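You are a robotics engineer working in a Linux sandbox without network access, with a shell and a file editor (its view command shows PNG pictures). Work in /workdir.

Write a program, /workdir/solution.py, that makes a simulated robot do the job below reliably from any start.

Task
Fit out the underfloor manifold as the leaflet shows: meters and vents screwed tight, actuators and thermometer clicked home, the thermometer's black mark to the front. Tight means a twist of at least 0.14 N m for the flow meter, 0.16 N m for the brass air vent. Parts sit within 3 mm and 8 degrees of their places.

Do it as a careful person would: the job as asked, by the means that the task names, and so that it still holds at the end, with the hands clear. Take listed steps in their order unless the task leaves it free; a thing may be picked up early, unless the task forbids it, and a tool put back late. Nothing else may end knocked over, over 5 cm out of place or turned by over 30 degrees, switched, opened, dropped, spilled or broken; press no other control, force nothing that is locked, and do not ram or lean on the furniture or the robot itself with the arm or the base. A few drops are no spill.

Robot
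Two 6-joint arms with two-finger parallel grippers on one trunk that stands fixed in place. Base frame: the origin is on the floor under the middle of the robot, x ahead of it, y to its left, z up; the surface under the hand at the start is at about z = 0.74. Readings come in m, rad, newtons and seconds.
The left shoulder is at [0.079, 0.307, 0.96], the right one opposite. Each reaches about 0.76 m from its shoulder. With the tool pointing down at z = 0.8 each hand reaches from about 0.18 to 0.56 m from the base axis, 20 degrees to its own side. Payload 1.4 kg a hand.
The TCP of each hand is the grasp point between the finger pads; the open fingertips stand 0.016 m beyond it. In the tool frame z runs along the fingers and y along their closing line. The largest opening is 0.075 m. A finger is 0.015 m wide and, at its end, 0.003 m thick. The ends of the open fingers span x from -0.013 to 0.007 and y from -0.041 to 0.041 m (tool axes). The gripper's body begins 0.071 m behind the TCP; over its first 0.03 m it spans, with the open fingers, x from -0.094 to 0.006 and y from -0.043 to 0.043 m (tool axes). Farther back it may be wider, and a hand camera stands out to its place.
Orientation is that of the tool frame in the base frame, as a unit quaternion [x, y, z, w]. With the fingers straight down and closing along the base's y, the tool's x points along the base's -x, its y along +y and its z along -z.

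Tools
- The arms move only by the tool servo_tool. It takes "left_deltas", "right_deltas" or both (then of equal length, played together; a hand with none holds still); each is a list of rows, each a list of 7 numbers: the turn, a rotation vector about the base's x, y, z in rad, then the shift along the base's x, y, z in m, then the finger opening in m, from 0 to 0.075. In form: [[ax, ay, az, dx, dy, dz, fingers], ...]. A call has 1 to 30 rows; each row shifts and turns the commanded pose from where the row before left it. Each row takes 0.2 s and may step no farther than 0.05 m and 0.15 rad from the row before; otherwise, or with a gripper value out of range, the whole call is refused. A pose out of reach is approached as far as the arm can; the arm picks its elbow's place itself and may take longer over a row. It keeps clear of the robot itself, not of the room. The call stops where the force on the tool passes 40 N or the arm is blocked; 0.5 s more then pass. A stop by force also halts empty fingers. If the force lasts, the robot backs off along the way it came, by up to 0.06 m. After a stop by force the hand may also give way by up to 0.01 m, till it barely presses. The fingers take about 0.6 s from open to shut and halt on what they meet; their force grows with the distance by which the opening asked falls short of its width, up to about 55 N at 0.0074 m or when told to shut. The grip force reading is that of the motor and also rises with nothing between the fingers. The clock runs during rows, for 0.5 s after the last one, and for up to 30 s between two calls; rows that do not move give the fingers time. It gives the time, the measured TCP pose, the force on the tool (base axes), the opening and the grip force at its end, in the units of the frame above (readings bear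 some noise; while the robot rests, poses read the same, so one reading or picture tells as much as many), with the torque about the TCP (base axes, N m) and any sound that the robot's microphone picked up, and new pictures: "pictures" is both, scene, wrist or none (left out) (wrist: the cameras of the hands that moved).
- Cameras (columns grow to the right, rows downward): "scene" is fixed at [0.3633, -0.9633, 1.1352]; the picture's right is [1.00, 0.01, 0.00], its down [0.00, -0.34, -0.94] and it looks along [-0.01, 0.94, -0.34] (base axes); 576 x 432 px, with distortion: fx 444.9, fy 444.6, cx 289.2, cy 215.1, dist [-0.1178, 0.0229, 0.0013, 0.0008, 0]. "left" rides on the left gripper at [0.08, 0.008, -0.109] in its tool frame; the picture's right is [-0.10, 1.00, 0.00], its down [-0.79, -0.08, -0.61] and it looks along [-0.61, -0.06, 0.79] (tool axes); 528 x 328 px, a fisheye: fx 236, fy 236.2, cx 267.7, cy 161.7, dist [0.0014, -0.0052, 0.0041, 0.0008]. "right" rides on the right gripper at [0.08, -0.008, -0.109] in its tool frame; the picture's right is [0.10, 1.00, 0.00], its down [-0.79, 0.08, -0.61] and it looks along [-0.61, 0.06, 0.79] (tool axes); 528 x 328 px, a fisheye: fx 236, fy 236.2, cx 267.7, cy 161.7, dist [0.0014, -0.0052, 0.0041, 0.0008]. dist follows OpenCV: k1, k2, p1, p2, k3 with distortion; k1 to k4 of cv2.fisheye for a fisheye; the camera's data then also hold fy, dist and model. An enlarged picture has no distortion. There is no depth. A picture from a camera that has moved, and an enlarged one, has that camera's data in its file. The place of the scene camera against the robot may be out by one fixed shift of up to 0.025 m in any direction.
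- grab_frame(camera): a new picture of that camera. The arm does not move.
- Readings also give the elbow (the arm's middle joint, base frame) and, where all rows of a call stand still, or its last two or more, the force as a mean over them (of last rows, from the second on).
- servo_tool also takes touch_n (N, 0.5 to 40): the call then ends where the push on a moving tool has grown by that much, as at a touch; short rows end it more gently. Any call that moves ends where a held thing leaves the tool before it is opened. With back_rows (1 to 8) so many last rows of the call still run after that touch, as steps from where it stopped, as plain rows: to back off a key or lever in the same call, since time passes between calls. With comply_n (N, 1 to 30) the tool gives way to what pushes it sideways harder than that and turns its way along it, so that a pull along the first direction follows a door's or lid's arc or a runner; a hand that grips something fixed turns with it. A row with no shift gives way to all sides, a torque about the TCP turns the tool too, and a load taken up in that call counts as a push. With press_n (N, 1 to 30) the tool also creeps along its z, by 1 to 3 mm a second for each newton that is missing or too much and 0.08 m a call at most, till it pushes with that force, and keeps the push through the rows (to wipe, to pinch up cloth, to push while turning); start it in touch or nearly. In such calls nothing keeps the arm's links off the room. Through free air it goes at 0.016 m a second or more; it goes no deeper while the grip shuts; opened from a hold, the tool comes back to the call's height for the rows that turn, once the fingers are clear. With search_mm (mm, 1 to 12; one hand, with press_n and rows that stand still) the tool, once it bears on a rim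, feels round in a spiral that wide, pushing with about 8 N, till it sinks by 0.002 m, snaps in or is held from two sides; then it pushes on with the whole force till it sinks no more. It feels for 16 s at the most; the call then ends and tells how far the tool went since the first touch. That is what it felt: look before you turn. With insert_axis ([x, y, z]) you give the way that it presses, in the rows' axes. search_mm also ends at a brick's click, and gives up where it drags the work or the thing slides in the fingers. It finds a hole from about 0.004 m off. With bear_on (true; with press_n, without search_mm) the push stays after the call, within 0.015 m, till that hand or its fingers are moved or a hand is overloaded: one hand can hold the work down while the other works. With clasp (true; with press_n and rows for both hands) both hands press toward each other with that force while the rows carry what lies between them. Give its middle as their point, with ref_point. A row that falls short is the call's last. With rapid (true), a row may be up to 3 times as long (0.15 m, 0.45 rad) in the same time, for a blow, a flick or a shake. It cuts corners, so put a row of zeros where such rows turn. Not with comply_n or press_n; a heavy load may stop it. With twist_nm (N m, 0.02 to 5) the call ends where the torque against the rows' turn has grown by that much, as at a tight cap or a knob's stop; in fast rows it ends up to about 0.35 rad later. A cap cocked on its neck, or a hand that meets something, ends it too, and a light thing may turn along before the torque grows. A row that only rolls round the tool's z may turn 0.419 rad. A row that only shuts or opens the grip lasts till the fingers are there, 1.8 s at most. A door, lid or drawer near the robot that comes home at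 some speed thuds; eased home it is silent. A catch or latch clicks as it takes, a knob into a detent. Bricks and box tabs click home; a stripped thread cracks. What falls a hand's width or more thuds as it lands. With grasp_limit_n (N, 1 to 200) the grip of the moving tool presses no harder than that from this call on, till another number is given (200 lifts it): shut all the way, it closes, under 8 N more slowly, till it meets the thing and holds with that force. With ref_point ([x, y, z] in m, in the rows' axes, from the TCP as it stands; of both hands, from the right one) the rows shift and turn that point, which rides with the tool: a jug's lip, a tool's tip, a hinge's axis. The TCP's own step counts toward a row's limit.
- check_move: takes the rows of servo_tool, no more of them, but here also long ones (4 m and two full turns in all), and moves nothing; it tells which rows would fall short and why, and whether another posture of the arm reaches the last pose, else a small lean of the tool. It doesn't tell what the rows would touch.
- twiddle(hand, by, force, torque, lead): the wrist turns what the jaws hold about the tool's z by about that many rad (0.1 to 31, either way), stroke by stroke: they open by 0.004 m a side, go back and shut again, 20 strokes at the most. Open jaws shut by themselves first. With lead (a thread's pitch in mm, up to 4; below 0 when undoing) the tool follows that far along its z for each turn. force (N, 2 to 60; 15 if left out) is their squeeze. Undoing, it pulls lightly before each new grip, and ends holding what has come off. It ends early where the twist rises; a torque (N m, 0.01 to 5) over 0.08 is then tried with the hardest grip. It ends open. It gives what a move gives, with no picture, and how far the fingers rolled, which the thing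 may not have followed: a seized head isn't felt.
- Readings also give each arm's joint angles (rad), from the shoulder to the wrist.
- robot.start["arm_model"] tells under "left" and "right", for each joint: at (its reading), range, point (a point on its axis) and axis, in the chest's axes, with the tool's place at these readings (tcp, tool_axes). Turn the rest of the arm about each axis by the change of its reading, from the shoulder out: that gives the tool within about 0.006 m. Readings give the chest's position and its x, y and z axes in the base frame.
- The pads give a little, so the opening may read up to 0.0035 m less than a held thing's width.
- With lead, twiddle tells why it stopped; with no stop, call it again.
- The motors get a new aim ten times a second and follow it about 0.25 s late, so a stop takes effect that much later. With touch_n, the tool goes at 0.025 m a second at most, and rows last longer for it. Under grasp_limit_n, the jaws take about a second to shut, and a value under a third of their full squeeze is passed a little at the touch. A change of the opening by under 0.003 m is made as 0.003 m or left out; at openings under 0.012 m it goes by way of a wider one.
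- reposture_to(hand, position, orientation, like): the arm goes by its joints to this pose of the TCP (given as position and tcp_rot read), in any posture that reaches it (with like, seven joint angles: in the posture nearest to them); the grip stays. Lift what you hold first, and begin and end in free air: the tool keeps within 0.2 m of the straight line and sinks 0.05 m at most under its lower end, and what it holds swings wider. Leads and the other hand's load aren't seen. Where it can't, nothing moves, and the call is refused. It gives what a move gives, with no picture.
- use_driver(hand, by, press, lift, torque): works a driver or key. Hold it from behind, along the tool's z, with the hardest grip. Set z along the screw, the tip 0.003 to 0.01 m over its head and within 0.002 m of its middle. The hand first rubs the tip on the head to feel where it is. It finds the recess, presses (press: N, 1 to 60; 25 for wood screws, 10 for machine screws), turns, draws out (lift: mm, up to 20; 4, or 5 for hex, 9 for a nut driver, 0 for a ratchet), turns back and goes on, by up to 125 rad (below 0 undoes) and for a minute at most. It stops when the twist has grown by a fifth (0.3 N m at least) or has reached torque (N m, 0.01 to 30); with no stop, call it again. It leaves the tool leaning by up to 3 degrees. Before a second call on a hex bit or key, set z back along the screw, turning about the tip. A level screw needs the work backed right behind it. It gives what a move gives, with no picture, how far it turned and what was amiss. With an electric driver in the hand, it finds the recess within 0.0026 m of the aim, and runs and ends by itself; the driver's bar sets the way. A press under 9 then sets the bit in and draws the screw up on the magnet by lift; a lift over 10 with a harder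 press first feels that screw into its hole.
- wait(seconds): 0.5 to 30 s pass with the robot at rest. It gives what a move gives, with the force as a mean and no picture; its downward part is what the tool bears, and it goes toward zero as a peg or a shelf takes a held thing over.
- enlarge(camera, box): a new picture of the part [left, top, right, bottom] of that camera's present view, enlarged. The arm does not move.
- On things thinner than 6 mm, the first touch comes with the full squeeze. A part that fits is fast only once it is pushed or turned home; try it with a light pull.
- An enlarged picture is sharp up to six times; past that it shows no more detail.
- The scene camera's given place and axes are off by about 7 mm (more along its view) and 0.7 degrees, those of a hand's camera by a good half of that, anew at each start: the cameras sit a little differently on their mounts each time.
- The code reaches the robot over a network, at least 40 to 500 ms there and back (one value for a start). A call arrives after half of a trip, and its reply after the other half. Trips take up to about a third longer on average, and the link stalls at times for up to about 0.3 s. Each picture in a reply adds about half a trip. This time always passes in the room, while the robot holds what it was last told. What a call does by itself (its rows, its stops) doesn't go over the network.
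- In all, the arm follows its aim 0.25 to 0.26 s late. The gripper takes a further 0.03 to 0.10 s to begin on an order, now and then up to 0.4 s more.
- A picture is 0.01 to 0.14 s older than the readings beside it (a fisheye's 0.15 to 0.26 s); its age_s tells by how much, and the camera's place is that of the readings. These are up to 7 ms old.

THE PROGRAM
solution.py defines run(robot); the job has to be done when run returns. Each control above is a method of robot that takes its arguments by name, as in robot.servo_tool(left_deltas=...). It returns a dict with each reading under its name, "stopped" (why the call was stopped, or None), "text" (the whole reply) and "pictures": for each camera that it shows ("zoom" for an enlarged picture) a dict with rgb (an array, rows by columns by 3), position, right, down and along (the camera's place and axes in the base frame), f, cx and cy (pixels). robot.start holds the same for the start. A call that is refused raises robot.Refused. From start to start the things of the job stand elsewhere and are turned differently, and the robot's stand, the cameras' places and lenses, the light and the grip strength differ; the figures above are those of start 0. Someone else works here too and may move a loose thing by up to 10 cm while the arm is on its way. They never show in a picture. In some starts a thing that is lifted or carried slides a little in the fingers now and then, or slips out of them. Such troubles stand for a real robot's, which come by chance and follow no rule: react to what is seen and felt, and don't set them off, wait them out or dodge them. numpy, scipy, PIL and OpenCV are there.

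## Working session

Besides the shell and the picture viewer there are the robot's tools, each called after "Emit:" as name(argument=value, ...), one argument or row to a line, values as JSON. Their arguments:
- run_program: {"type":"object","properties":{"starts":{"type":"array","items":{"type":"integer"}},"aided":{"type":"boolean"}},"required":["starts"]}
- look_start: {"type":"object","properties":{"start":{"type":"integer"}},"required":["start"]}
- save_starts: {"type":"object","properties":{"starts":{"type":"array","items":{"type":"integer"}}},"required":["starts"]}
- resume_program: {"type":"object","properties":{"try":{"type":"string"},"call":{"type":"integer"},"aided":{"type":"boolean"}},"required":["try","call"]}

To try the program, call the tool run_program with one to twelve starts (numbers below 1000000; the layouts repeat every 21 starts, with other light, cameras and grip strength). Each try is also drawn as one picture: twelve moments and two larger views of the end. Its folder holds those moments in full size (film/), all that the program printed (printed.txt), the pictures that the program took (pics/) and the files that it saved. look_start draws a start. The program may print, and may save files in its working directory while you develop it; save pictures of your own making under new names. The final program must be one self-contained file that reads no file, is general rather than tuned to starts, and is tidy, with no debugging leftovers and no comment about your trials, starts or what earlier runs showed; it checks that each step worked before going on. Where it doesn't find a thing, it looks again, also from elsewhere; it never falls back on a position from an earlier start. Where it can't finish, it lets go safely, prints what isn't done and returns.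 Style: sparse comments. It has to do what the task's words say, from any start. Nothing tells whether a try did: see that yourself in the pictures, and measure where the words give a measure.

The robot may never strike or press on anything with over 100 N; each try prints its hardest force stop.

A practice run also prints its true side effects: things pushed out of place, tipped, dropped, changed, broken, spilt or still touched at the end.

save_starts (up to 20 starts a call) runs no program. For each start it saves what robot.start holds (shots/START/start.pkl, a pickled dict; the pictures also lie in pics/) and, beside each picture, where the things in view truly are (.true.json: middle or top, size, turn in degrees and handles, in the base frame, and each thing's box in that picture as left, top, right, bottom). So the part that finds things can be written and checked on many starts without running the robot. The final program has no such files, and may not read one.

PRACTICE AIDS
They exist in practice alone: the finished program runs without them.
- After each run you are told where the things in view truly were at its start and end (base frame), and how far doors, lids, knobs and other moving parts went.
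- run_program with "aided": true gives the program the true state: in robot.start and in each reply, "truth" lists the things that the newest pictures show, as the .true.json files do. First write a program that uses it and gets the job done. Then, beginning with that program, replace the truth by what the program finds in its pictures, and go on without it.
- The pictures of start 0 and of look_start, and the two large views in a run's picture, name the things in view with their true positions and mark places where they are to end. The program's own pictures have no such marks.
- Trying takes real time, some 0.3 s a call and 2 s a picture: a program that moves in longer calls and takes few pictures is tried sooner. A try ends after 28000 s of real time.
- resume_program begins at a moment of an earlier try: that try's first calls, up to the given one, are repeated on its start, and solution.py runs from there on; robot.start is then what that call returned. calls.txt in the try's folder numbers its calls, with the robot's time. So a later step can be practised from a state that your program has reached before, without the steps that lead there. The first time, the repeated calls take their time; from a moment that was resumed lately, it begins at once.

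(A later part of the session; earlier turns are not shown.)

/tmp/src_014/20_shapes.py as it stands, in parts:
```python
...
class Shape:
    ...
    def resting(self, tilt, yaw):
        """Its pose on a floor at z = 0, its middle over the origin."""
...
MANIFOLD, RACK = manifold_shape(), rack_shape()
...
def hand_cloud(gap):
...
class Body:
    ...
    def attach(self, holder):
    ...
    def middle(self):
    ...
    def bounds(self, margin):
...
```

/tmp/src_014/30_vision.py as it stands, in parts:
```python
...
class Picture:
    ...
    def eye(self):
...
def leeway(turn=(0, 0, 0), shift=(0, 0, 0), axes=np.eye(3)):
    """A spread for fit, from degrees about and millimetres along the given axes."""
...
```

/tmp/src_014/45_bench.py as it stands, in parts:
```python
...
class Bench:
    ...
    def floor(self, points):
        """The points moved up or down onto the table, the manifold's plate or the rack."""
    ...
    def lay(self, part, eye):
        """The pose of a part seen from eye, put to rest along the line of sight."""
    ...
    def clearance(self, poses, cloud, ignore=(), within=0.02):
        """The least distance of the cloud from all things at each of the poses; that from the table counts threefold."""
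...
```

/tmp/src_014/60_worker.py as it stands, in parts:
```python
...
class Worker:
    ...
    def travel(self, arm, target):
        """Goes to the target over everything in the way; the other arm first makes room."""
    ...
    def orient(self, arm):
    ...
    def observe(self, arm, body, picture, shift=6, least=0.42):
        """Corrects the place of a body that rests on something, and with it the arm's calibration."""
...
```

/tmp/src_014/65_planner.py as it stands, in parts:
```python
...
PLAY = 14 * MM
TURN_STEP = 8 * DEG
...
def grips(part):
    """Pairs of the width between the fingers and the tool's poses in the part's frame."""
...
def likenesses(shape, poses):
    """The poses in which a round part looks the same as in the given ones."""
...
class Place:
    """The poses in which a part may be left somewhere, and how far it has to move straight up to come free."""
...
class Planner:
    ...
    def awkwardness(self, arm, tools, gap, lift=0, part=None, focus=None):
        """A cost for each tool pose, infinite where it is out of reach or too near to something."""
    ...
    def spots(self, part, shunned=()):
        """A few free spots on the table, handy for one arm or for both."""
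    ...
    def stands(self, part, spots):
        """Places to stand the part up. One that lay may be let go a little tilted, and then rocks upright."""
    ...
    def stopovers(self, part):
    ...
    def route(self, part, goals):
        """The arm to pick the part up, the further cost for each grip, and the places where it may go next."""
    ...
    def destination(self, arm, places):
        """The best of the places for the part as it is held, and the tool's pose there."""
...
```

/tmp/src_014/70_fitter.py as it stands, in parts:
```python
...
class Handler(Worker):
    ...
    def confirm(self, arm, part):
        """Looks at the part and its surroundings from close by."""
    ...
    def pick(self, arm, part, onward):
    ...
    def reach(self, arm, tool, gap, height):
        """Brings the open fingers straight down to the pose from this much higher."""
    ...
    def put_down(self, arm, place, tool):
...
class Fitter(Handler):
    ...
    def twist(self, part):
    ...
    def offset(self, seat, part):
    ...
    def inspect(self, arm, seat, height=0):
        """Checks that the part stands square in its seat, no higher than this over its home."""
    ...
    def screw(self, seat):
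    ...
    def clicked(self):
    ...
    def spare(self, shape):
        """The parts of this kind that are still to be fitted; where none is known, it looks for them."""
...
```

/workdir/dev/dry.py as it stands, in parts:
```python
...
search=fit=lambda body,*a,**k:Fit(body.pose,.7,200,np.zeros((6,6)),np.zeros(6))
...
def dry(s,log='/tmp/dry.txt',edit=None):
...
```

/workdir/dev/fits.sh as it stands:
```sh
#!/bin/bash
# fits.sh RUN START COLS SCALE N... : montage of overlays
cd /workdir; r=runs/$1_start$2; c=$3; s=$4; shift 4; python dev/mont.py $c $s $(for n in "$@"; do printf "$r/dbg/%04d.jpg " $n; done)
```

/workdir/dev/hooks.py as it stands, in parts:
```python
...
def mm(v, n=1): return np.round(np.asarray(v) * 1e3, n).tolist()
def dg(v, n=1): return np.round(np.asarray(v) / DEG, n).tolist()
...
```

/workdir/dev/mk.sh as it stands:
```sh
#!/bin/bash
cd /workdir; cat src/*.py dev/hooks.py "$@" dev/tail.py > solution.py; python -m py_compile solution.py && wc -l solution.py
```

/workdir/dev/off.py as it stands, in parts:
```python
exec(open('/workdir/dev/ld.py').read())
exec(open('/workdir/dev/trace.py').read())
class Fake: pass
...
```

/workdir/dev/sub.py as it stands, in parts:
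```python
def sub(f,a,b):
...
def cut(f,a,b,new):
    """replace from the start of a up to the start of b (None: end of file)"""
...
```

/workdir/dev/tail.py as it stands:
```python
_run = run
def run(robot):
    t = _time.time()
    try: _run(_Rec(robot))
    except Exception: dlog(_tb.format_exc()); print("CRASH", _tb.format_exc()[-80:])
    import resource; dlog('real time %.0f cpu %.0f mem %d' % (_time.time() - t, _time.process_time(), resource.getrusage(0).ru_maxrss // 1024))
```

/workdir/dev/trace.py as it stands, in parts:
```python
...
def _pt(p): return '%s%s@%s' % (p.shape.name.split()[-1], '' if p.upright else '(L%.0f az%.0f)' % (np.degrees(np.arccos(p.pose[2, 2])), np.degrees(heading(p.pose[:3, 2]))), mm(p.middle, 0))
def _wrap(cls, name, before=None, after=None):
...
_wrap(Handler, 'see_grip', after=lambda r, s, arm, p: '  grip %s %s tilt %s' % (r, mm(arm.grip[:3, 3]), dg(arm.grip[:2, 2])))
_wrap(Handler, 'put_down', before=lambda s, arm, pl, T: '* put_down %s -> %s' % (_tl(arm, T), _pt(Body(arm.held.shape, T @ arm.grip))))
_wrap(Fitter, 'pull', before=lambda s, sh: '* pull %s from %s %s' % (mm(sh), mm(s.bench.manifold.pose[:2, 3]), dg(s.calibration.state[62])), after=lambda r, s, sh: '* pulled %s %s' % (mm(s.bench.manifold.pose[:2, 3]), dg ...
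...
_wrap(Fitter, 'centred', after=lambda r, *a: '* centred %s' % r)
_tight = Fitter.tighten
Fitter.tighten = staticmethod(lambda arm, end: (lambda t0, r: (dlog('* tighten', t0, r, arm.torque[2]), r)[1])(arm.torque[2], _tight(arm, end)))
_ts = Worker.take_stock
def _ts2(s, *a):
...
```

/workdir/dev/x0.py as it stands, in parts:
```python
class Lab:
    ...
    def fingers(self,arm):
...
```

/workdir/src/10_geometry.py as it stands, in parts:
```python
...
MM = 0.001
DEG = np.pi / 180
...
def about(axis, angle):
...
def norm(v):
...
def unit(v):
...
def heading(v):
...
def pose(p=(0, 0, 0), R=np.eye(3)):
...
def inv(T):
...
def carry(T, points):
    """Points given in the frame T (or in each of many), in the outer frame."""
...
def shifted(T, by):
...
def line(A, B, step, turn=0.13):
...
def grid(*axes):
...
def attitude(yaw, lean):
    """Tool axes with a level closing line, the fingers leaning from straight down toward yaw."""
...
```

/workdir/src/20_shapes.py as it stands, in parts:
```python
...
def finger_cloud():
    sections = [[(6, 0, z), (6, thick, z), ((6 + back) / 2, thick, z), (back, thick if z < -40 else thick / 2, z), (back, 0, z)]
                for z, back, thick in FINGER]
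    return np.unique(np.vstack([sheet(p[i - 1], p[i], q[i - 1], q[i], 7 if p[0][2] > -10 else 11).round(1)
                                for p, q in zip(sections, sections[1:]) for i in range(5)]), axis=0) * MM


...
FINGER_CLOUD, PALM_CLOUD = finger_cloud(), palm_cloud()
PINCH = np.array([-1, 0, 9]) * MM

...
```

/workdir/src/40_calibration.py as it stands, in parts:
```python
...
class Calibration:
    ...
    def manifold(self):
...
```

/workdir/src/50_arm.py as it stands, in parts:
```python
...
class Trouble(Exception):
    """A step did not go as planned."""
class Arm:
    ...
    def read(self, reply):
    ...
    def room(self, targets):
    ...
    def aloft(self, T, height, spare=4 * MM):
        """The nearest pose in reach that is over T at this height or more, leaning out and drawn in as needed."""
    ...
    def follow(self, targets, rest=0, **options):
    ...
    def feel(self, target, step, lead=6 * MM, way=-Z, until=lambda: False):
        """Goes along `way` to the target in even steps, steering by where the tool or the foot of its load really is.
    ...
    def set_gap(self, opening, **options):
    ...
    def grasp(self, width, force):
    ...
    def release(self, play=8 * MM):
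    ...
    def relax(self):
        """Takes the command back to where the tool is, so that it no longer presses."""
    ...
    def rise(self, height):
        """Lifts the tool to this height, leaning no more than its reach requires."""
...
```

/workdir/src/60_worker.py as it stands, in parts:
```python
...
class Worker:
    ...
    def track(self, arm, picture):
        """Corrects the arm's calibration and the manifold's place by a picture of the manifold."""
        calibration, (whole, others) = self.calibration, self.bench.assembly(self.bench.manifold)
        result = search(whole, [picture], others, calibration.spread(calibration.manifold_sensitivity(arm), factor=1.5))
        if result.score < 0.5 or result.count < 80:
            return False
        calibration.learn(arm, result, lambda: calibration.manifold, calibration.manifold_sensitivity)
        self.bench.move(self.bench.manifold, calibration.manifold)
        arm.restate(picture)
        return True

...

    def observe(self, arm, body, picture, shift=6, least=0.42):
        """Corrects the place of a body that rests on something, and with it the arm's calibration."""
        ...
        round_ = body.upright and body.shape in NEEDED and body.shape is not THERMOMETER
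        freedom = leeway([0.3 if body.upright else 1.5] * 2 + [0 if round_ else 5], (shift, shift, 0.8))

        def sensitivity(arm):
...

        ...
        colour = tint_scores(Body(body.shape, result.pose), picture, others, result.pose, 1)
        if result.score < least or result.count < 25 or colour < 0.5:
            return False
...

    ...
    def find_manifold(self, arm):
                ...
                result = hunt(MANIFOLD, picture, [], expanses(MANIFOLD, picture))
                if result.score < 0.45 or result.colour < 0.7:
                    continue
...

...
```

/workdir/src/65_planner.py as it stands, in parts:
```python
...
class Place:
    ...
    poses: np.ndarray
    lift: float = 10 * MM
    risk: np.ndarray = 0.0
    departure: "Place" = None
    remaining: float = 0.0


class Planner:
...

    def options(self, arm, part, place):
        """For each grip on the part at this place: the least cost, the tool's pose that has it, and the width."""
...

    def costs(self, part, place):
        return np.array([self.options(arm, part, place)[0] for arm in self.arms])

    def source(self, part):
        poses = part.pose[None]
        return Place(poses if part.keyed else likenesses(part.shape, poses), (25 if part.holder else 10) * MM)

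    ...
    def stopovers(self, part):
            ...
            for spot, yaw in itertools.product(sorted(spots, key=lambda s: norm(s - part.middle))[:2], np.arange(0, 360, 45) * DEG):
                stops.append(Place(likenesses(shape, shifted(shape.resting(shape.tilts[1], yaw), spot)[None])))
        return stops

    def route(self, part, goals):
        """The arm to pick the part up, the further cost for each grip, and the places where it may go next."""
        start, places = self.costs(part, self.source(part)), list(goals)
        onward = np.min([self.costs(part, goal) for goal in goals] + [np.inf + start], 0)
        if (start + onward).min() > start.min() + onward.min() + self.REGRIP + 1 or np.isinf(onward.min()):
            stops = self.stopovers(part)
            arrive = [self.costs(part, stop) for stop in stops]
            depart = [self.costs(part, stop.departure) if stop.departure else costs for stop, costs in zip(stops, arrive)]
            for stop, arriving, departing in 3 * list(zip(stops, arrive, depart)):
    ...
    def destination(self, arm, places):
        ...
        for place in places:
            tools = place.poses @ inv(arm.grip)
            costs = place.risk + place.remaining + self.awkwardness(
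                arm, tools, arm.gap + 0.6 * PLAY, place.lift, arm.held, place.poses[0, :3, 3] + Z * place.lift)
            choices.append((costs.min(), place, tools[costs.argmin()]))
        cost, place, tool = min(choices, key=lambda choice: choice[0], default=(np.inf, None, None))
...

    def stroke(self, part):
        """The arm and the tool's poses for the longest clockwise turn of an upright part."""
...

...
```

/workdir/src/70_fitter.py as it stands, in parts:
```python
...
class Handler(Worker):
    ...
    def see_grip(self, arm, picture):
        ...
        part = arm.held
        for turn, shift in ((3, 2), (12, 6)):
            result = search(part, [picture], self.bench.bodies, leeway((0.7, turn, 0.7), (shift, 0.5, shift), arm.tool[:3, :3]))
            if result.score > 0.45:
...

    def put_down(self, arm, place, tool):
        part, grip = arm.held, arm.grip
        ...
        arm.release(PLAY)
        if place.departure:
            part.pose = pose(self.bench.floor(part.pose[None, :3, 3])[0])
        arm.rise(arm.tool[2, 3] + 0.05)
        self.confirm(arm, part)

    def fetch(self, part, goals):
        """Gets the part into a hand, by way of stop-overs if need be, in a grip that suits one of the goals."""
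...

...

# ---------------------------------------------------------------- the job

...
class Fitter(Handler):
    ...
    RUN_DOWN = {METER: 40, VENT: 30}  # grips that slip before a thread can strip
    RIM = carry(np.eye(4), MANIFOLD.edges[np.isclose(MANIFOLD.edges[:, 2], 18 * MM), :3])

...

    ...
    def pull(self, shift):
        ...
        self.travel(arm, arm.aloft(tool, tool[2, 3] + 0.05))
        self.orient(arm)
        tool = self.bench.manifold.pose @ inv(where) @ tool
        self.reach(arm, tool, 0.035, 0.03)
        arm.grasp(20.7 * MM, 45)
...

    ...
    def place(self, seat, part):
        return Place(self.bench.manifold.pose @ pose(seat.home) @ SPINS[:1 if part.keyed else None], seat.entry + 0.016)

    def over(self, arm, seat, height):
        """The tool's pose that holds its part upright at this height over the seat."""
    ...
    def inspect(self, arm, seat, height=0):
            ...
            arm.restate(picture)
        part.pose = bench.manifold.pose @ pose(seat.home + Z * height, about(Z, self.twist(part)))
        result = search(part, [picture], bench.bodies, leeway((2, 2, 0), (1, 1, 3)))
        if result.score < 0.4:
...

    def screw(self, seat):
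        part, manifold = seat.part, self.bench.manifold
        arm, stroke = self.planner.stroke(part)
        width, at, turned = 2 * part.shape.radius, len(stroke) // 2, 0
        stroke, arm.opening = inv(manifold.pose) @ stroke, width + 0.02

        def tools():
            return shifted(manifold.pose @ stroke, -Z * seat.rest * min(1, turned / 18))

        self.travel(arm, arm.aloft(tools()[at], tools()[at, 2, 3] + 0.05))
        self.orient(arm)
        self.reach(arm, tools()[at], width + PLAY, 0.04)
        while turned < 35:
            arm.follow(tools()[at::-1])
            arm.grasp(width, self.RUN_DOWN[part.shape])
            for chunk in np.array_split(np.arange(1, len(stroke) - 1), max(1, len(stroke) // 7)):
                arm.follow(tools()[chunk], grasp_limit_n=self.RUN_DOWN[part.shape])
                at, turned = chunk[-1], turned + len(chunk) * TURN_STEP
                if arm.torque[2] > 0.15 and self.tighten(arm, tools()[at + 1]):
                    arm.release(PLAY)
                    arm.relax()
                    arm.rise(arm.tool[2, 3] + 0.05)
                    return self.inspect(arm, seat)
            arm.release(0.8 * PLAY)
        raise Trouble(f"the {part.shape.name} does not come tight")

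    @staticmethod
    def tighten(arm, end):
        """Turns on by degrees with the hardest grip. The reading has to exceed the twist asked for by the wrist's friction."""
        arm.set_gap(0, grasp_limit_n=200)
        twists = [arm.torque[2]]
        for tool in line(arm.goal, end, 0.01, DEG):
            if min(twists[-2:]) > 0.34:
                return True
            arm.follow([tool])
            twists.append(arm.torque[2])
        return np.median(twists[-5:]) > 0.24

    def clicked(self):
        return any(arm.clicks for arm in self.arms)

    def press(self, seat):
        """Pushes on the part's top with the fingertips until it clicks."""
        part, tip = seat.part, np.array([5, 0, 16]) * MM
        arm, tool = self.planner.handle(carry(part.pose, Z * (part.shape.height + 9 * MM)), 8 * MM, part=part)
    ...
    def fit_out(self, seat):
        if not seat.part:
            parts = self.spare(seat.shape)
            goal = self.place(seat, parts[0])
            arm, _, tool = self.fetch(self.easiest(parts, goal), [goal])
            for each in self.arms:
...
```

```bash
cd /workdir && cat > /tmp/ed.py <<'EOF'
exec(open('/workdir/dev/sub.py').read())
# thresholds
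sub('60_w','if result.score < 0.5 or result.count < 80:','if result.score < 0.39 or result.count < 80:')
sub('60_w','if result.score < 0.45 or result.colour < 0.7:','if result.score < 0.41 or result.colour < 0.7:')
sub('60_w','def observe(self, arm, body, picture, shift=6, least=0.42):','def observe(self, arm, body, picture):')
sub('60_w','(shift, shift, 0.8))','(6, 6, 0.8))')
sub('60_w','if result.score < least or result.count < 25 or colour < 0.5:','if result.score < np.interp(colour, (0, 0.5), (0.6, 0.42)) or result.count < 25:')
# fingers
sub('20_s','''((6 + back) / 2, thick, z), (back, thick if z < -40 else thick / 2, z), (back, 0, z)]''','''((6 + back) / 2, thick, z), (back, thick if z < -20 else thick / 2, z), (back, 0, z)]''')
sub('20_s','PINCH = np.array([-1, 0, 9]) * MM','PINCH, TIP = np.array([(-1, 0, 9), (0, 0, 16)]) * MM')
# planner
sub('65_p','''    lift: float = 10 * MM
''','''    lift: float = 10 * MM
    snug: bool = False
''')
cut('65_p','    def options(self','    def costs(self','''    def effort(self, arm, tools, gap, part, place):
        """At a snug place the camera has to see the part's foot, so the hand must not lean over it."""
        costs = self.awkwardness(arm, tools, gap, place.lift, part, place.poses[0, :3, 3] + Z * place.lift)
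        return costs + place.snug * np.interp(tools[..., 2, 0], (-0.1, 0.1, 0.4), (0, 2, 60)) + np.c_[place.risk]

    def options(self, arm, part, place):
        """For each grip on the part at this place: the least cost, the tool's pose that has it, and the width."""
        found = []
        for width, holds in grips(part):
            tools = place.poses[:, None] @ holds
            costs = self.effort(arm, tools, width + PLAY, part, place)
            found.append((costs.min(0), tools[costs.argmin(0), np.arange(len(holds))], np.full(len(holds), width)))
        return [np.concatenate(column) for column in zip(*found)]

''')
sub('65_p','(25 if part.holder else 10) * MM)','(25 if part.holder else 10) * MM, bool(part.holder))')
sub('65_p','''                stops.append(Place(likenesses(shape, shifted(shape.resting(shape.tilts[1], yaw), spot)[None])))
        return stops
''','''                stops.append(Place(likenesses(shape, shifted(shape.resting(shape.tilts[1], yaw), spot)[None])))
        return stops

    def refuges(self, arm):
        """Places for the held part, the last of them just over the table however it sits in the fingers."""
        tools = pose(R=attitude(*grid(np.arange(0, 360, 30) * DEG, np.arange(-10, 45, 5) * DEG).T))
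        tools[:, 2, 3] = 2.5 * MM - carry(tools, arm.cloud)[..., 2].min(1)
        poses = tools @ arm.grip
        return ([replace(stop, remaining=20) for stop in self.stopovers(arm.held)]
                + [Place(shifted(poses, spot), risk=-8 * poses[:, 2, 2], remaining=55) for spot in self.spots(arm.held)])
''')
cut('65_p','''            tools = place.poses @ inv(arm.grip)''','''            choices.append(''','''            tools = place.poses @ inv(arm.grip)
            costs = place.remaining + self.effort(arm, tools[:, None], arm.gap + 0.6 * PLAY, arm.held, place)
''')
sub('65_p','''    def stroke(self, part):''','''    def rake(self, part):
        """The arm and the tool's poses that drag a far part to where it is easier to grip, if that is worth it.

        With the hand rolled on its side, the camera no longer keeps it from leaning far out.
        """
        bench, source = self.bench, self.source(part)
        best = self.costs(part, source).min() - 1.5, None, None
        for arm in self.arms:
            out = (part.middle - arm.base) * (1, 1, 0)
            if part.holder or best[0] < 0 or norm(out) < 0.6:
                continue
            drags = -np.outer(np.arange(0, 0.17, 0.01), unit(out))
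            tips = [*part.middle[:2], part.bounds(0)[1][2] - 9 * MM] + unit(out) * (part.shape.size + 6 * MM) + drags
            costs = [self.costs(part, replace(source, poses=shifted(source.poses, drag))).min() for drag in drags]
            costs = np.convolve(np.r_[30, np.minimum(costs, 30), 30], (0.2, 0.6, 0.2), "valid") + 5 * norm(drags)
            for roll in (-90 * DEG, 90 * DEG):
                R = attitude(heading(out), np.arange(20, 64) * DEG) @ about(Z, roll)
                tools = pose(tips[:, None] - R @ TIP, R)
                reached = arm.room(tools) > 4 * MM
                tools = tools[np.arange(len(tips)), reached.argmax(1)]
                clear = np.minimum.accumulate(bench.clearance(tools, hand_cloud(0), [part]) * reached.any(1))
                total = costs + np.interp(clear / MM, (3, 4, 12), (99, 2, 0))
                if total.min() < min(best[0], 25):
                    best = total.min(), arm, tools[:total.argmin() + 1]
        return best[1:]

    def stroke(self, part):''')
# handler
sub('70_f','''        for turn, shift in ((3, 2), (12, 6)):
            result = search(part, [picture], self.bench.bodies, leeway((0.7, turn, 0.7), (shift, 0.5, shift), arm.tool[:3, :3]))''','''        for askew, turn, shift in ((0.7, 3, 2), (4, 12, 6)):
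            result = search(part, [picture], self.bench.bodies, leeway((askew, turn, askew), (shift, shift / 4, shift), arm.tool[:3, :3]))''')
sub('70_f','''        if place.departure:
            part.pose = pose(self.bench.floor(part.pose[None, :3, 3])[0])
''','''        if part.pose[2, 2] > 0.85:
            part.pose = pose(self.bench.floor(part.pose[None, :3, 3])[0])
        else:
            part.pose = self.bench.lay(part, part.middle + Z)
            self.bench.may_lie.add(part.shape)
''')
sub('70_f','def put_down(self, arm, place, tool):','def put_down(self, arm, tool):')
cut('70_f','    def fetch(self','''# ---------------------------------------------------------------- the job''','''    def coax(self, part):
        """Drags the part nearer with the shut fingers while it lies too far off for a good grip."""
        for _ in range(3):
            arm, tools = self.planner.rake(part)
            if not arm:
                return
            before, arm.opening = part.middle, 0
            self.travel(arm, arm.aloft(tools[0], tools[0, 2, 3] + 0.045, 2 * MM))
            self.confirm(arm, part)
            if norm(part.middle - before) > 5 * MM:
                continue
            tools = shifted(tools, part.middle - before)
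            arm.feel(shifted(tools[0], 0.012 * Z), 0.01, 8 * MM)
            arm.feel(tools[0], 3 * MM, 5 * MM)
            arm.follow(np.vstack([line(a, b, 4 * MM) for a, b in zip(tools, tools[1:])]))
            part.pose = shifted(part.pose, (carry(tools[-1], TIP) - carry(tools[0], TIP)) * (1, 1, 0))
            arm.rise(arm.tool[2, 3] + 0.045)
            self.confirm(arm, part)

    def fetch(self, part, goals):
        """Gets the part into a hand, by way of stop-overs if need be, in a grip that suits one of the goals."""
        for _ in range(5):
            if part.holder in self.arms:
                arm, places = part.holder, goals + self.planner.refuges(part.holder)
            else:
                part.mishaps += 1
                self.coax(part)
                arm, onward, places = self.planner.route(part, goals)
                self.pick(arm, part, onward)
                part.mishaps = 0
            place, tool = self.planner.destination(arm, places)
            if place in goals:
                return arm, tool
            self.put_down(arm, tool)
        raise Trouble(f"the {part.shape.name} could not be turned the right way up")

    def unload(self):
        for arm in self.arms:
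            if arm.held:
                self.put_down(arm, self.planner.destination(arm, self.planner.refuges(arm))[1])

    def set_aside(self, part, shunned=()):
        self.put_down(*self.fetch(part, self.planner.stands(part, self.planner.spots(part, shunned))))


''')
sub('70_f','seat.entry + 0.016)\n\n    def over','seat.entry + 0.016, True)\n\n    def over')
sub('70_f','''        part.pose = bench.manifold.pose @ pose(seat.home + Z * height, about(Z, self.twist(part)))
        part.attach(''','''        part.pose = bench.manifold.pose @ pose(seat.home + Z * np.clip(off[2], 0, height), about(Z, self.twist(part)))
        part.attach(''')
cut('70_f','    def screw(self','    def clicked(self','''    def screw(self, seat):
        """Turns the part down stroke by stroke, bearing on it until the thread has taken."""
        part = seat.part
        arm, stroke = self.planner.stroke(part)
        width, at, turned, wanted = 2 * part.shape.radius, len(stroke) // 2, 0, iter(self.TIGHT)
        stroke, arm.opening = shifted(stroke, -part.pose[:3, 3]), width + 0.02

        def tools():
            return shifted(stroke, part.pose[:3, 3] - Z * min(self.offset(seat, part)[2], seat.rest * turned / 18))

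        self.travel(arm, arm.aloft(tools()[at], tools()[at, 2, 3] + 0.05))
        self.orient(arm)
        self.inspect(arm, seat, seat.rest)
        self.reach(arm, tools()[at], width + PLAY, 0.04)
        while turned < 38:
            arm.follow(tools()[at::-1])
            arm.grasp(width, self.RUN_DOWN[part.shape])
            for chunk in np.array_split(np.arange(1, len(stroke) - 1), max(1, len(stroke) // 7)):
                arm.follow(shifted(tools()[chunk], -3.5 * MM * Z * (turned < 4)))
                at, turned = chunk[-1], turned + len(chunk) * TURN_STEP
                if arm.torque[2] > 0.15:
                    break
            if arm.torque[2] > 0.15 and self.tighten(arm, tools()[at + 1]) > next(wanted, self.TIGHT[-1]):
                arm.release(PLAY)
                arm.relax()
                arm.rise(arm.tool[2, 3] + 0.05)
                return self.inspect(arm, seat)
            arm.release(0.8 * PLAY)
        raise Trouble(f"the {part.shape.name} does not come tight")

    def tighten(self, arm, end):
        """Turns on by degrees with the hardest grip, and returns the twist that was kept up."""
        arm.set_gap(0, grasp_limit_n=200)
        twists = [arm.torque[2]]
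        for tool in line(arm.goal, end, 0.01, DEG):
            if min(twists[-2:]) > self.TIGHT[0]:
                return min(twists[-2:])
            arm.follow([tool])
            twists.append(arm.torque[2])
        return np.median(twists[-5:])

''')
sub('70_f','''    RIM = carry(np.eye(4), MANIFOLD.edges[np.isclose(MANIFOLD.edges[:, 2], 18 * MM), :3])''','''    TIGHT = 0.33, 0.27, 0.23  # twists to reach with each new grip; they include 0.05 N m of the wrist's friction
    RIM = MANIFOLD.edges[np.isclose(MANIFOLD.edges[:, 2], 18 * MM), :3]''')
sub('70_f','''        self.orient(arm)
        tool = shifted(tool, carry(part.pose, Z * part.shape.height) - carry(tool, tip))''','''        self.orient(arm)
        self.inspect(arm, seat, seat.rest)
        tool = shifted(tool, carry(part.pose, Z * part.shape.height) - carry(tool, TIP + 5 * MM * X))''')
sub('70_f','part, tip = seat.part, np.array([5, 0, 16]) * MM','part = seat.part')
sub('70_f','''            parts = self.spare(seat.shape)
''','''            parts = self.spare(seat.shape)
            parts = [part for part in parts if norm(self.offset(seat, part)) < seat.entry + 0.012] or parts
''')
sub('70_f','arm, _, tool = self.fetch(','arm, tool = self.fetch(')
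# trace
sub('dev/trace.py',"before=lambda s, arm, pl, T: '* put_down","before=lambda s, arm, T: '* put_down")
cut('dev/trace.py','_tight = Fitter.tighten','_ts = Worker','''_wrap(Fitter, 'tighten', after=lambda r, *a: '* tighten %s' % r)
_wrap(Planner, 'rake', after=lambda r, s, p: r[0] and '* rake %s %s %s lean %s roll %+d' % (_pt(p), r[0].name, mm(carry(r[1][[0, -1]], TIP), 0), dg(np.arccos(-r[1][[0, -1], 2, 2]), 0), np.sign(r[1][0, 2, 1])))
''')
EOF
python /tmp/ed.py && dev/mk.sh dev/trace.py && (timeout 550 python dev/dry.py 0 2 > /tmp/d1.txt 2>&1 & timeout 550 python dev/dry.py 7 9 > /tmp/d2.txt 2>&1; wait; cut -c1-200 /tmp/d1.txt /tmp/d2.txt | tail -30); tail -12 dev/dry.py | cut -c1-220
```

```text
2224 solution.py
    ~~~~~~~~~~~~~~^^^^^^^^^^^
  File "/workdir/src/70_fitter.py", line 142, in set_aside
    self.put_down(*self.fetch(part, self.planner.stands(part, self.planner.spots(part, shunned))))
                   ~~~~~~~~~~^^^^^^^^^^^^^^^^^^^^^^^^^^^^^^^^^^^^^^^^^^^^^^^^^^^^^^^^^^^^^^^^^^^^
  File "/workdir/src/70_fitter.py", line 126, in fetch
    self.coax(part)
    ~~~~~~~~~^^^^^^
  File "/workdir/src/70_fitter.py", line 103, in coax
    arm, tools = self.planner.rake(part)
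                 ~~~~~~~~~~~~~~~~~^^^^^^
  File "<string>", line 12, in g
  File "/workdir/src/65_planner.py", line 179, in rake
    reached = arm.room(tools) > 4 * MM
              ~~~~~~~~^^^^^^^
  File "/workdir/src/50_arm.py", line 64, in room
    return self.calibration.joints(self, targets)[1]
           ~~~~~~~~~~~~~~~~~~~~~~~^^^^^^^^^^^^^^^
  File "/workdir/src/40_calibration.py", line 69, in joints
    true, spare = inverse(arm.base, inv(self.base_error(arm)) @ targets)
                  ~~~~~~~^^^^^^^^^^^^^^^^^^^^^^^^^^^^^^^^^^^^^^^^^^^^^^^
  File "/workdir/src/10_geometry.py", line 139, in inverse
    R = about(Z, -swing) @ T[..., :3, :3]
        ~~~~~^^^^^^^^^^^
  File "/workdir/src/10_geometry.py", line 29, in about
    return rot(np.multiply.outer(angle, axis))
  File "/workdir/src/10_geometry.py", line 21, in rot
    return Rotation.from_rotvec(vector).as_matrix()
           ~~~~~~~~~~~~~~~~~~~~^^^^^^^^
  File "scipy/spatial/transform/_rotation.pyx", line 1280, in scipy.spatial.transform._rotation.Rotation.from_rotvec
ValueError: Expected `rot_vec` to have shape (3,) or (N, 3), got (17, 44, 3)
def dry(s,log='/tmp/dry.txt',edit=None):
    F=world(s);R=Dry(F);b=F.bench;rng=np.random.default_rng(s);DBG['log']=log;open(log,'w');DBG['calls']=0
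    for sh in (ACTUATOR,COLLAR,RING):
        while len(b.of(sh))<4:
            p=np.array([rng.uniform(.35,.69),rng.uniform(-.4,-.15),TABLE])
            if b.elbow_room(p[None])[0]>.05: b.parts.append(Body(sh,shifted(sh.resting(93*DEG*(sh is ACTUATOR and rng.random()<.6),rng.uniform(0,7)),p)))
    for a in F.arms: a.robot=R
    if edit: edit(F)
    t=time.time();F.work();F.persist(F.withdraw)
    print(s,'done',sum(x.done for x in F.seats),'sim %.0f calls %d cpu %.0f'%(R.t,DBG['calls'],time.time()-t),{k:open(log).read().count(k) for k in('put_down','TROUBLE','LIMIT')});return F
if __name__=='__main__':
    for s in sys.argv[1:]: dry(int(s),'/tmp/dry%s.txt'%s)
```

```bash
cd /workdir && cat > /tmp/ed.py <<'EOF'
exec(open('/workdir/dev/sub.py').read())
sub('10_g','return Rotation.from_rotvec(vector).as_matrix()','return Rotation.from_rotvec(np.reshape(vector, (-1, 3))).as_matrix().reshape(np.shape(vector) + (3,))')
EOF
python /tmp/ed.py; cat > dev/dd.sh <<'EOF'
#!/bin/bash
cd /workdir; printf "%s\n" "$@" | xargs -P2 -I{} sh -c 'timeout 570 python dev/dry.py {} 2>&1 | tail -4 | uniq | cut -c1-170'
EOF
chmod +x dev/dd.sh; dev/dd.sh 0 2 7 9; grep -h "rake\|pulled" /tmp/dry{0,2,7,9}.txt | cut -c1-170
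```

```text
2 done 19 sim 1852 calls 1272 cpu 91 {'put_down': 5, 'TROUBLE': 0, 'LIMIT': 0}
0 done 19 sim 1918 calls 1318 cpu 117 {'put_down': 7, 'TROUBLE': 0, 'LIMIT': 0}
7 done 19 sim 1894 calls 1309 cpu 78 {'put_down': 6, 'TROUBLE': 0, 'LIMIT': 0}
9 done 19 sim 1940 calls 1343 cpu 78 {'put_down': 7, 'TROUBLE': 0, 'LIMIT': 0}
[112] * pulled [426.9, 35.5] -91.0
[112] * rake collar@[674.0, -23.0, 749.0] right [[698.0, -12.0, 749.0], [625.0, -45.0, 749.0]] lean [42.0, 21.0] roll -1
[161] * pulled [430.8, 19.1] -91.0
[136] * pulled [430.8, 17.9] -90.0
[136] * rake collar@[713.0, 58.0, 749.0] left [[738.0, 49.0, 749.0], [672.0, 73.0, 749.0]] lean [50.0, 29.0] roll -1
[188] * pulled [428.8, -30.2] -90.0
[188] * rake collar@[749.0, -115.0, 749.0] right [[775.0, -108.0, 749.0], [717.0, -124.0, 749.0]] lean [57.0, 36.0] roll -1
```

```bash
cd /workdir && echo "def leaflet(): return []" > dev/e6.py && dev/mk.sh dev/trace.py dev/e6.py && cat dev/v.sh
```

```text
2225 solution.py
#!/bin/bash
# v.sh RUN START [pattern] : short view of a dev log
cd /workdir; grep -E "${3:-\] \*|  ! |real time|Error}" runs/$1_start$2/dev.txt | sed 's/\.0\([],]\)/\1/g; s/, /,/g' | cut -c1-${4:-150}
```

Emit:
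run_program(
  starts=[21,23,28,30],
)

```text
start 21: the program ran to its end; ended at 278 s after 208 calls; force stops 0; side effects: none; picture: runs/015_start21/film.png
truly, at the start (base frame, m): underfloor manifold middle [0.518, -0.005, 0.8], turned -91.0 degrees; red locking collar middle [0.36, 0.054, 0.749], turned -32.0 degrees; red locking collar middle [0.674, -0.023, 0.749], turned -51.0 degrees; red locking collar middle [0.355, -0.237, 0.749], turned 21.0 degrees; red locking collar middle [0.33, -0.387, 0.749], turned -42.0 degrees; grey adapter ring middle [0.283, -0.278, 0.747], turned 73.0 degrees; grey adapter ring middle [0.493, -0.352, 0.747], turned 143.0 degrees; grey adapter ring middle [0.365, -0.17, 0.747], turned 162.0 degrees; grey adapter ring middle [0.41, -0.475, 0.747], turned 49.0 degrees; flow meter middle [0.426, 0.425, 0.787], turned -85.0 degrees; flow meter middle [0.486, 0.43, 0.787], turned -85.0 degrees; flow meter middle [0.431, 0.371, 0.787], turned -85.0 degrees; flow meter middle [0.491, 0.376, 0.787], turned -85.0 degrees; brass air vent middle [0.441, 0.313, 0.784], turned -85.0 degrees; brass air vent middle [0.51, 0.319, 0.784], turned -85.0 degrees; dial thermometer middle [0.569, 0.402, 0.761], turned -85.0 degrees
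truly, at the end (base frame, m): underfloor manifold middle [0.431, 0.036, 0.8], turned -91.0 degrees; red locking collar middle [0.329, -0.554, 0.749], turned -153.0 degrees; red locking collar middle [0.527, -0.465, 0.749], turned -123.0 degrees; red locking collar middle [0.355, -0.237, 0.749], turned 21.0 degrees; red locking collar middle [0.33, -0.387, 0.749], turned -42.0 degrees; grey adapter ring middle [0.283, -0.278, 0.747], turned 73.0 degrees; grey adapter ring middle [0.493, -0.352, 0.747], turned 143.0 degrees; grey adapter ring middle [0.416, -0.389, 0.747], turned 58.0 degrees; grey adapter ring middle [0.41, -0.475, 0.747], turned 49.0 degrees; flow meter middle [0.426, 0.425, 0.787], turned -85.0 degrees; flow meter middle [0.486, 0.43, 0.787], turned -85.0 degrees; flow meter middle [0.431, 0.371, 0.787], turned -85.0 degrees; flow meter middle [0.491, 0.376, 0.787], turned -85.0 degrees; brass air vent middle [0.441, 0.313, 0.784], turned -85.0 degrees; brass air vent middle [0.51, 0.319, 0.784], turned -85.0 degrees; dial thermometer middle [0.569, 0.402, 0.761], turned -85.0 degrees
The manifold is fitted out.

start 23: the program ran to its end; ended at 494 s after 295 calls; force stops 0; side effects: none; picture: runs/015_start23/film.png
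truly, at the start (base frame, m): underfloor manifold middle [0.572, 0.009, 0.8], turned -91.0 degrees; red locking collar middle [0.769, 0.235, 0.749], turned 177.0 degrees; red locking collar middle [0.346, -0.181, 0.749], turned 156.0 degrees; red locking collar middle [0.343, 0.079, 0.749], turned -13.0 degrees; red locking collar middle [0.356, -0.064, 0.749], turned 64.0 degrees; grey adapter ring middle [0.586, -0.414, 0.747], turned 112.0 degrees; grey adapter ring middle [0.414, -0.119, 0.747], turned 101.0 degrees; grey adapter ring middle [0.407, 0.056, 0.747], turned 130.0 degrees; grey adapter ring middle [0.414, -0.479, 0.747], turned 92.0 degrees; flow meter middle [0.409, 0.416, 0.787], turned -96.0 degrees; flow meter middle [0.468, 0.41, 0.787], turned -96.0 degrees; flow meter middle [0.403, 0.361, 0.787], turned -96.0 degrees; flow meter middle [0.463, 0.355, 0.787], turned -96.0 degrees; brass air vent middle [0.403, 0.303, 0.784], turned -96.0 degrees; brass air vent middle [0.472, 0.296, 0.784], turned -96.0 degrees; dial thermometer middle [0.545, 0.367, 0.761], turned -96.0 degrees
truly, at the end (base frame, m): underfloor manifold middle [0.436, 0.026, 0.8], turned -85.0 degrees; red locking collar middle [0.556, 0.527, 0.749], turned 176.0 degrees; red locking collar middle [0.342, -0.285, 0.749], turned 126.0 degrees; red locking collar middle [0.446, 0.537, 0.749], turned 60.0 degrees; red locking collar middle [0.355, 0.597, 0.749], turned 169.0 degrees; grey adapter ring middle [0.586, -0.414, 0.747], turned 112.0 degrees; grey adapter ring middle [0.358, -0.57, 0.747], turned -18.0 degrees; grey adapter ring middle [0.387, -0.374, 0.747], turned 40.0 degrees; grey adapter ring middle [0.414, -0.479, 0.747], turned 92.0 degrees; flow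 meter middle [0.468, 0.41, 0.787], turned -96.0 degrees; flow meter middle [0.463, 0.355, 0.787], turned -96.0 degrees; dial thermometer middle [0.545, 0.367, 0.761], turned -96.0 degrees; white actuator middle [0.569, -0.271, 0.759], turned 82.0 degrees; white actuator middle [0.485, -0.319, 0.765], turned -114.0 degrees; white actuator middle [0.642, -0.247, 0.765], turned -104.0 degrees; white actuator middle [0.696, -0.34, 0.759], turned 165.0 degrees
The manifold is fitted out.

start 28: the program ran to its end; ended at 332 s after 281 calls; force stops 0; side effects: none; picture: runs/015_start28/film.png
truly, at the start (base frame, m): underfloor manifold middle [0.562, 0.028, 0.8], turned -90.0 degrees; red locking collar middle [0.384, 0.217, 0.749], turned 53.0 degrees; red locking collar middle [0.325, -0.166, 0.749], turned 3.0 degrees; red locking collar middle [0.339, 0.088, 0.749], turned -142.0 degrees; grey adapter ring middle [0.463, -0.401, 0.747], turned -27.0 degrees; grey adapter ring middle [0.552, -0.384, 0.747], turned 35.0 degrees; grey adapter ring middle [0.373, -0.065, 0.747], turned -131.0 degrees; grey adapter ring middle [0.443, -0.324, 0.747], turned 98.0 degrees; flow meter middle [0.433, 0.401, 0.787], turned -61.0 degrees; flow meter middle [0.485, 0.43, 0.787], turned -61.0 degrees; flow meter middle [0.46, 0.353, 0.787], turned -61.0 degrees; flow meter middle [0.512, 0.382, 0.787], turned -61.0 degrees; brass air vent middle [0.493, 0.305, 0.784], turned -61.0 degrees; brass air vent middle [0.554, 0.339, 0.784], turned -61.0 degrees; dial thermometer middle [0.572, 0.439, 0.761], turned -61.0 degrees; white actuator middle [0.546, -0.241, 0.765], turned -87.0 degrees
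truly, at the end (base frame, m): underfloor manifold middle [0.439, 0.007, 0.8], turned -100.0 degrees; red locking collar middle [0.385, 0.512, 0.749], turned 84.0 degrees; red locking collar middle [0.713, 0.058, 0.749], turned 179.0 degrees; red locking collar middle [0.401, -0.374, 0.749], turned -27.0 degrees; red locking collar middle [0.356, -0.42, 0.749], turned 143.0 degrees; grey adapter ring middle [0.463, -0.401, 0.747], turned -27.0 degrees; grey adapter ring middle [0.552, -0.384, 0.747], turned 35.0 degrees; grey adapter ring middle [0.372, -0.523, 0.747], turned 155.0 degrees; grey adapter ring middle [0.443, -0.324, 0.747], turned 98.0 degrees; flow meter middle [0.433, 0.401, 0.787], turned -61.0 degrees; flow meter middle [0.485, 0.43, 0.787], turned -61.0 degrees; flow meter middle [0.46, 0.353, 0.787], turned -61.0 degrees; flow meter middle [0.512, 0.382, 0.787], turned -61.0 degrees; brass air vent middle [0.493, 0.305, 0.784], turned -61.0 degrees; brass air vent middle [0.554, 0.339, 0.784], turned -61.0 degrees; dial thermometer middle [0.572, 0.439, 0.761], turned -61.0 degrees
The manifold is fitted out.

start 30: the program ran to its end; ended at 428 s after 375 calls; force stops 0; side effects: none; picture: runs/015_start30/film.png
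truly, at the start (base frame, m): underfloor manifold middle [0.61, 0.0, 0.8], turned -90.0 degrees; red locking collar middle [0.454, 0.098, 0.749], turned 74.0 degrees; red locking collar middle [0.407, 0.289, 0.749], turned 87.0 degrees; red locking collar middle [0.395, -0.19, 0.749], turned -135.0 degrees; grey adapter ring middle [0.408, -0.059, 0.747], turned 29.0 degrees; grey adapter ring middle [0.496, -0.369, 0.747], turned -180.0 degrees; grey adapter ring middle [0.463, -0.161, 0.747], turned -24.0 degrees; grey adapter ring middle [0.424, -0.259, 0.747], turned 93.0 degrees; flow meter middle [0.49, 0.375, 0.787], turned -82.0 degrees; flow meter middle [0.55, 0.383, 0.787], turned -82.0 degrees; flow meter middle [0.498, 0.32, 0.787], turned -82.0 degrees; flow meter middle [0.557, 0.329, 0.787], turned -82.0 degrees; brass air vent middle [0.511, 0.264, 0.784], turned -82.0 degrees; brass air vent middle [0.58, 0.273, 0.784], turned -82.0 degrees; dial thermometer middle [0.634, 0.36, 0.761], turned -82.0 degrees; white actuator middle [0.572, -0.27, 0.759], turned 118.0 degrees
truly, at the end (base frame, m): underfloor manifold middle [0.433, -0.009, 0.8], turned -97.0 degrees; red locking collar middle [0.432, 0.493, 0.749], turned 177.0 degrees; red locking collar middle [0.749, -0.115, 0.749], turned 69.0 degrees; red locking collar middle [0.407, 0.289, 0.749], turned 87.0 degrees; red locking collar middle [0.447, -0.526, 0.749], turned 179.0 degrees; grey adapter ring middle [0.401, -0.418, 0.747], turned -31.0 degrees; grey adapter ring middle [0.496, -0.369, 0.747], turned -180.0 degrees; grey adapter ring middle [0.535, -0.461, 0.747], turned -126.0 degrees; grey adapter ring middle [0.402, -0.33, 0.747], turned 107.0 degrees; flow meter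 middle [0.49, 0.375, 0.787], turned -82.0 degrees; flow meter middle [0.55, 0.383, 0.787], turned -82.0 degrees; flow meter middle [0.498, 0.32, 0.787], turned -82.0 degrees; flow meter middle [0.557, 0.329, 0.787], turned -82.0 degrees; brass air vent middle [0.511, 0.264, 0.784], turned -82.0 degrees; brass air vent middle [0.58, 0.273, 0.784], turned -82.0 degrees; dial thermometer middle [0.634, 0.36, 0.761], turned -82.0 degrees
Setback: the actuator is not where it was.
The manifold is fitted out.
```

```bash
cd /workdir && for s in 21 23 28 30; do echo == $s; dev/v.sh 015 $s "rake|pull|TROUBLE|missing" 330 | sed 's/\* stock.*missing/missing/'; done; sed -n '/\* rake/,/\* take/p' runs/015_start23/dev.txt | grep -v "manifold s=" | sed 's/, /,/g' | cut -c1-120 | head -40
```

```text
== 21
[59] missing []
[124] * pull [-90,40,0] from [516.8,-6.6] -91.7
[152] * pulled [428.3,34.5] -91.4
[152] * rake collar@[674,-26,749] right [[699,-15,749],[653,-36,749]] lean [43,29] roll -1
== 23
[68] missing []
[215] * pull [-140,10,0] from [571,9.3] -90.8
[245] * pulled [432.2,25.1] -85.6
[245] * rake collar@[771,233,749] left [[798,230,749],[718,238,749]] lean [57,31] roll -1
== 28
[69] missing ['locking collar']
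[192] * pull [-130,-10,0] from [561.1,26.3] -89.8
[219] * pulled [436.2,6.9] -100.5
== 30
[74] missing ['locking collar']
[301] * TROUBLE the actuator is not where it was
[318] * pull [-180,-30,0] from [609.1,-0.1] -90.0
[352] * pulled [437.6,-35.6] -95.7
[352] * pull [-10,30,0] from [437.6,-35.6] -95.7
[374] * pulled [429.9,-7] -96.6
[245] * rake collar@[771.0,233.0,749.0] left [[798.0,230.0,749.0],[718.0,238.0,749.0]] lean [57.0,31.0] roll -1
[246]       send 18 lag [1.5,0.5,0.7] [0.5,0.7,0.5] F [-4.65,0.31,0.72] T [0.05,0.01,0.05] gap 0.0/2N
[248]    fit#108 locking collar s=0.60 n=85 u=1 d=[-4.1,0.6,-2.8] [-0.0,0.4,0.0]
[249]    fit#109 locking collar s=0.62 n=97 u=0 d=[-0.1,-0.2,0.4] [-0.0,-0.0,-0.0]
[250]       send 2 lag [0.1,1.1,-1.9] [0.2,1.1,0.4] F [1.9,0.3,0.2] T [0.01,0.07,0.0] gap 0.0/2N
[251]       send 2 lag [0.2,1.0,0.5] [0.2,1.0,0.3] F [-3.9,-0.6,1.5] T [-0.01,0.03,-0.01] gap 0.0/2N
[252]       send 2 lag [0.2,1.0,1.0] [0.2,0.9,0.3] F [-4.3,0.7,1.5] T [0.04,0.04,0.0] gap 0.0/2N
[253]       send 2 lag [-0.4,1.0,-0.1] [0.2,1.1,0.3] F [-4.8,-0.5,1.2] T [0.03,0.07,0.0] gap 0.0/2N
[253]   feel left -2.0 lag [-0.4,1.0,-0.1] [0.2,1.1,0.3] F [-4.8,-0.5,1.2] T [0.03,0.07,0.0] gap 0.0/2N
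[254]       send 2 lag [-0.1,0.3,0.5] [0.2,1.0,0.2] F [-2.8,0.1,0.6] T [0.05,0.05,-0.04] gap 0.0/1N
[255]       send 2 lag [-0.3,0.6,1.3] [0.2,0.7,0.3] F [-2.4,-0.2,1.3] T [0.02,0.05,0.01] gap 0.0/1N
[256]       send 2 lag [1.6,0.2,3.7] [0.2,0.1,0.4] F [0.9,-0.2,1.0] T [0.05,0.05,-0.01] gap 0.0/2N
[257]       send 2 lag [3.6,0.0,7.0] [-0.4,-1.4,0.5] F [3.1,-0.1,1.1] T [0.03,0.02,0.01] gap 0.0/2N
[257]   feel left 5.1 lag [3.6,0.0,7.0] [-0.4,-1.4,0.5] F [3.1,-0.1,1.1] T [0.03,0.02,0.01] gap 0.0/2N
[258]       send 24 lag [6.7,-1.9,6.9] [-0.8,-1.6,0.2] F [-3.1,-0.6,0.9] T [-0.01,-0.02,0.01] gap 0.0/2N
[259]       send 5 lag [1.8,-1.2,-1.8] [-0.7,-0.4,0.4] F [0.6,-0.2,-1.3] T [-0.04,-0.05,0.02] gap 0.0/2N
[261]    fit#111 locking collar s=0.66 n=79 u=5 d=[14.3,-1.9,2.1] [0.0,-0.4,-0.1]
[262]    fit#112 locking collar s=0.59 n=97 u=0 d=[-0.2,-0.2,0.7] [-0.1,0.1,-0.0]
[263]       send 16 lag [-0.2,-0.5,1.4] [-0.9,0.2,0.3] F [0.04,0.2,0.8] T [-0.02,0.05,0.01] gap 58.2/0N
[265]    fit#114 locking collar s=0.63 n=78 u=1 d=[-1.4,-2.1,-2.6] [0.0,0.3,-0.0]
[266]    fit#115 locking collar s=0.60 n=98 u=0 d=[0.1,-0.1,0.0] [0.0,0.1,-0.0]
[266] * take collar@[701.0,236.0,749.0] l [694.0,235.0,759.0] az 15 lean 45 room 28
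```

```bash
cd /workdir && grep -B22 "TROUBLE" runs/015_start30/dev.txt | grep -v "send" | sed 's/, /,/g' | cut -c1-150
```

```text
[283] * put_down r [397.0,-618.0,776.0] az -135 lean -33 room 48 -> actuator@[400.0,-615.0,771.0]
[286]    fit#137 manifold s=0.00 n=0 u=0 d=[0.0,0.0,0.0] [0.0,0.0,0.0]
[286]    fit#138 locking collar s=0.60 n=69 u=0 d=[-1.3,-0.6,-0.8] [0.0,0.1,-0.0]
[287]    fit#139 actuator s=0.52 n=178 u=0 d=[0.0,0.1,0.0] [-0.0,-0.1,0.0]
[287]   grip True [-19.7,-0.2,22.0] tilt [45.6,-0.6]
[290]   feel left -0.6 lag [-0.8,-0.7,-0.6] [-0.5,1.1,0.3] F [0.3,1.1,0.7] T [-0.02,-0.01,0.01] gap 39.8/23N
[295]   feel left 0.2 lag [2.2,1.4,4.3] [0.7,-0.6,-0.4] F [-1.0,2.8,3.4] T [0.03,-0.02,-0.01] gap 39.8/23N
[300]    fit#140 manifold s=0.00 n=0 u=0 d=[0.0,0.0,0.0] [0.0,0.0,0.0]
[300]    fit#141 actuator s=0.47 n=105 u=2 d=[-2.0,-7.6,1.2] [-0.2,-0.1,-0.1]
[300]    fit#142 locking collar s=0.61 n=63 u=0 d=[-0.4,0.5,-0.4] [0.0,0.0,0.0]
[301]    fit#143 actuator s=0.40 n=116 u=2 d=[0.7,-0.7,2.9] [-0.1,-0.2,-0.0]
[301] * TROUBLE the actuator is not where it was
```

```bash
cd /workdir && dev/fits.sh 015 30 3 0.7 139 141 143
```

```text
(no output)
```

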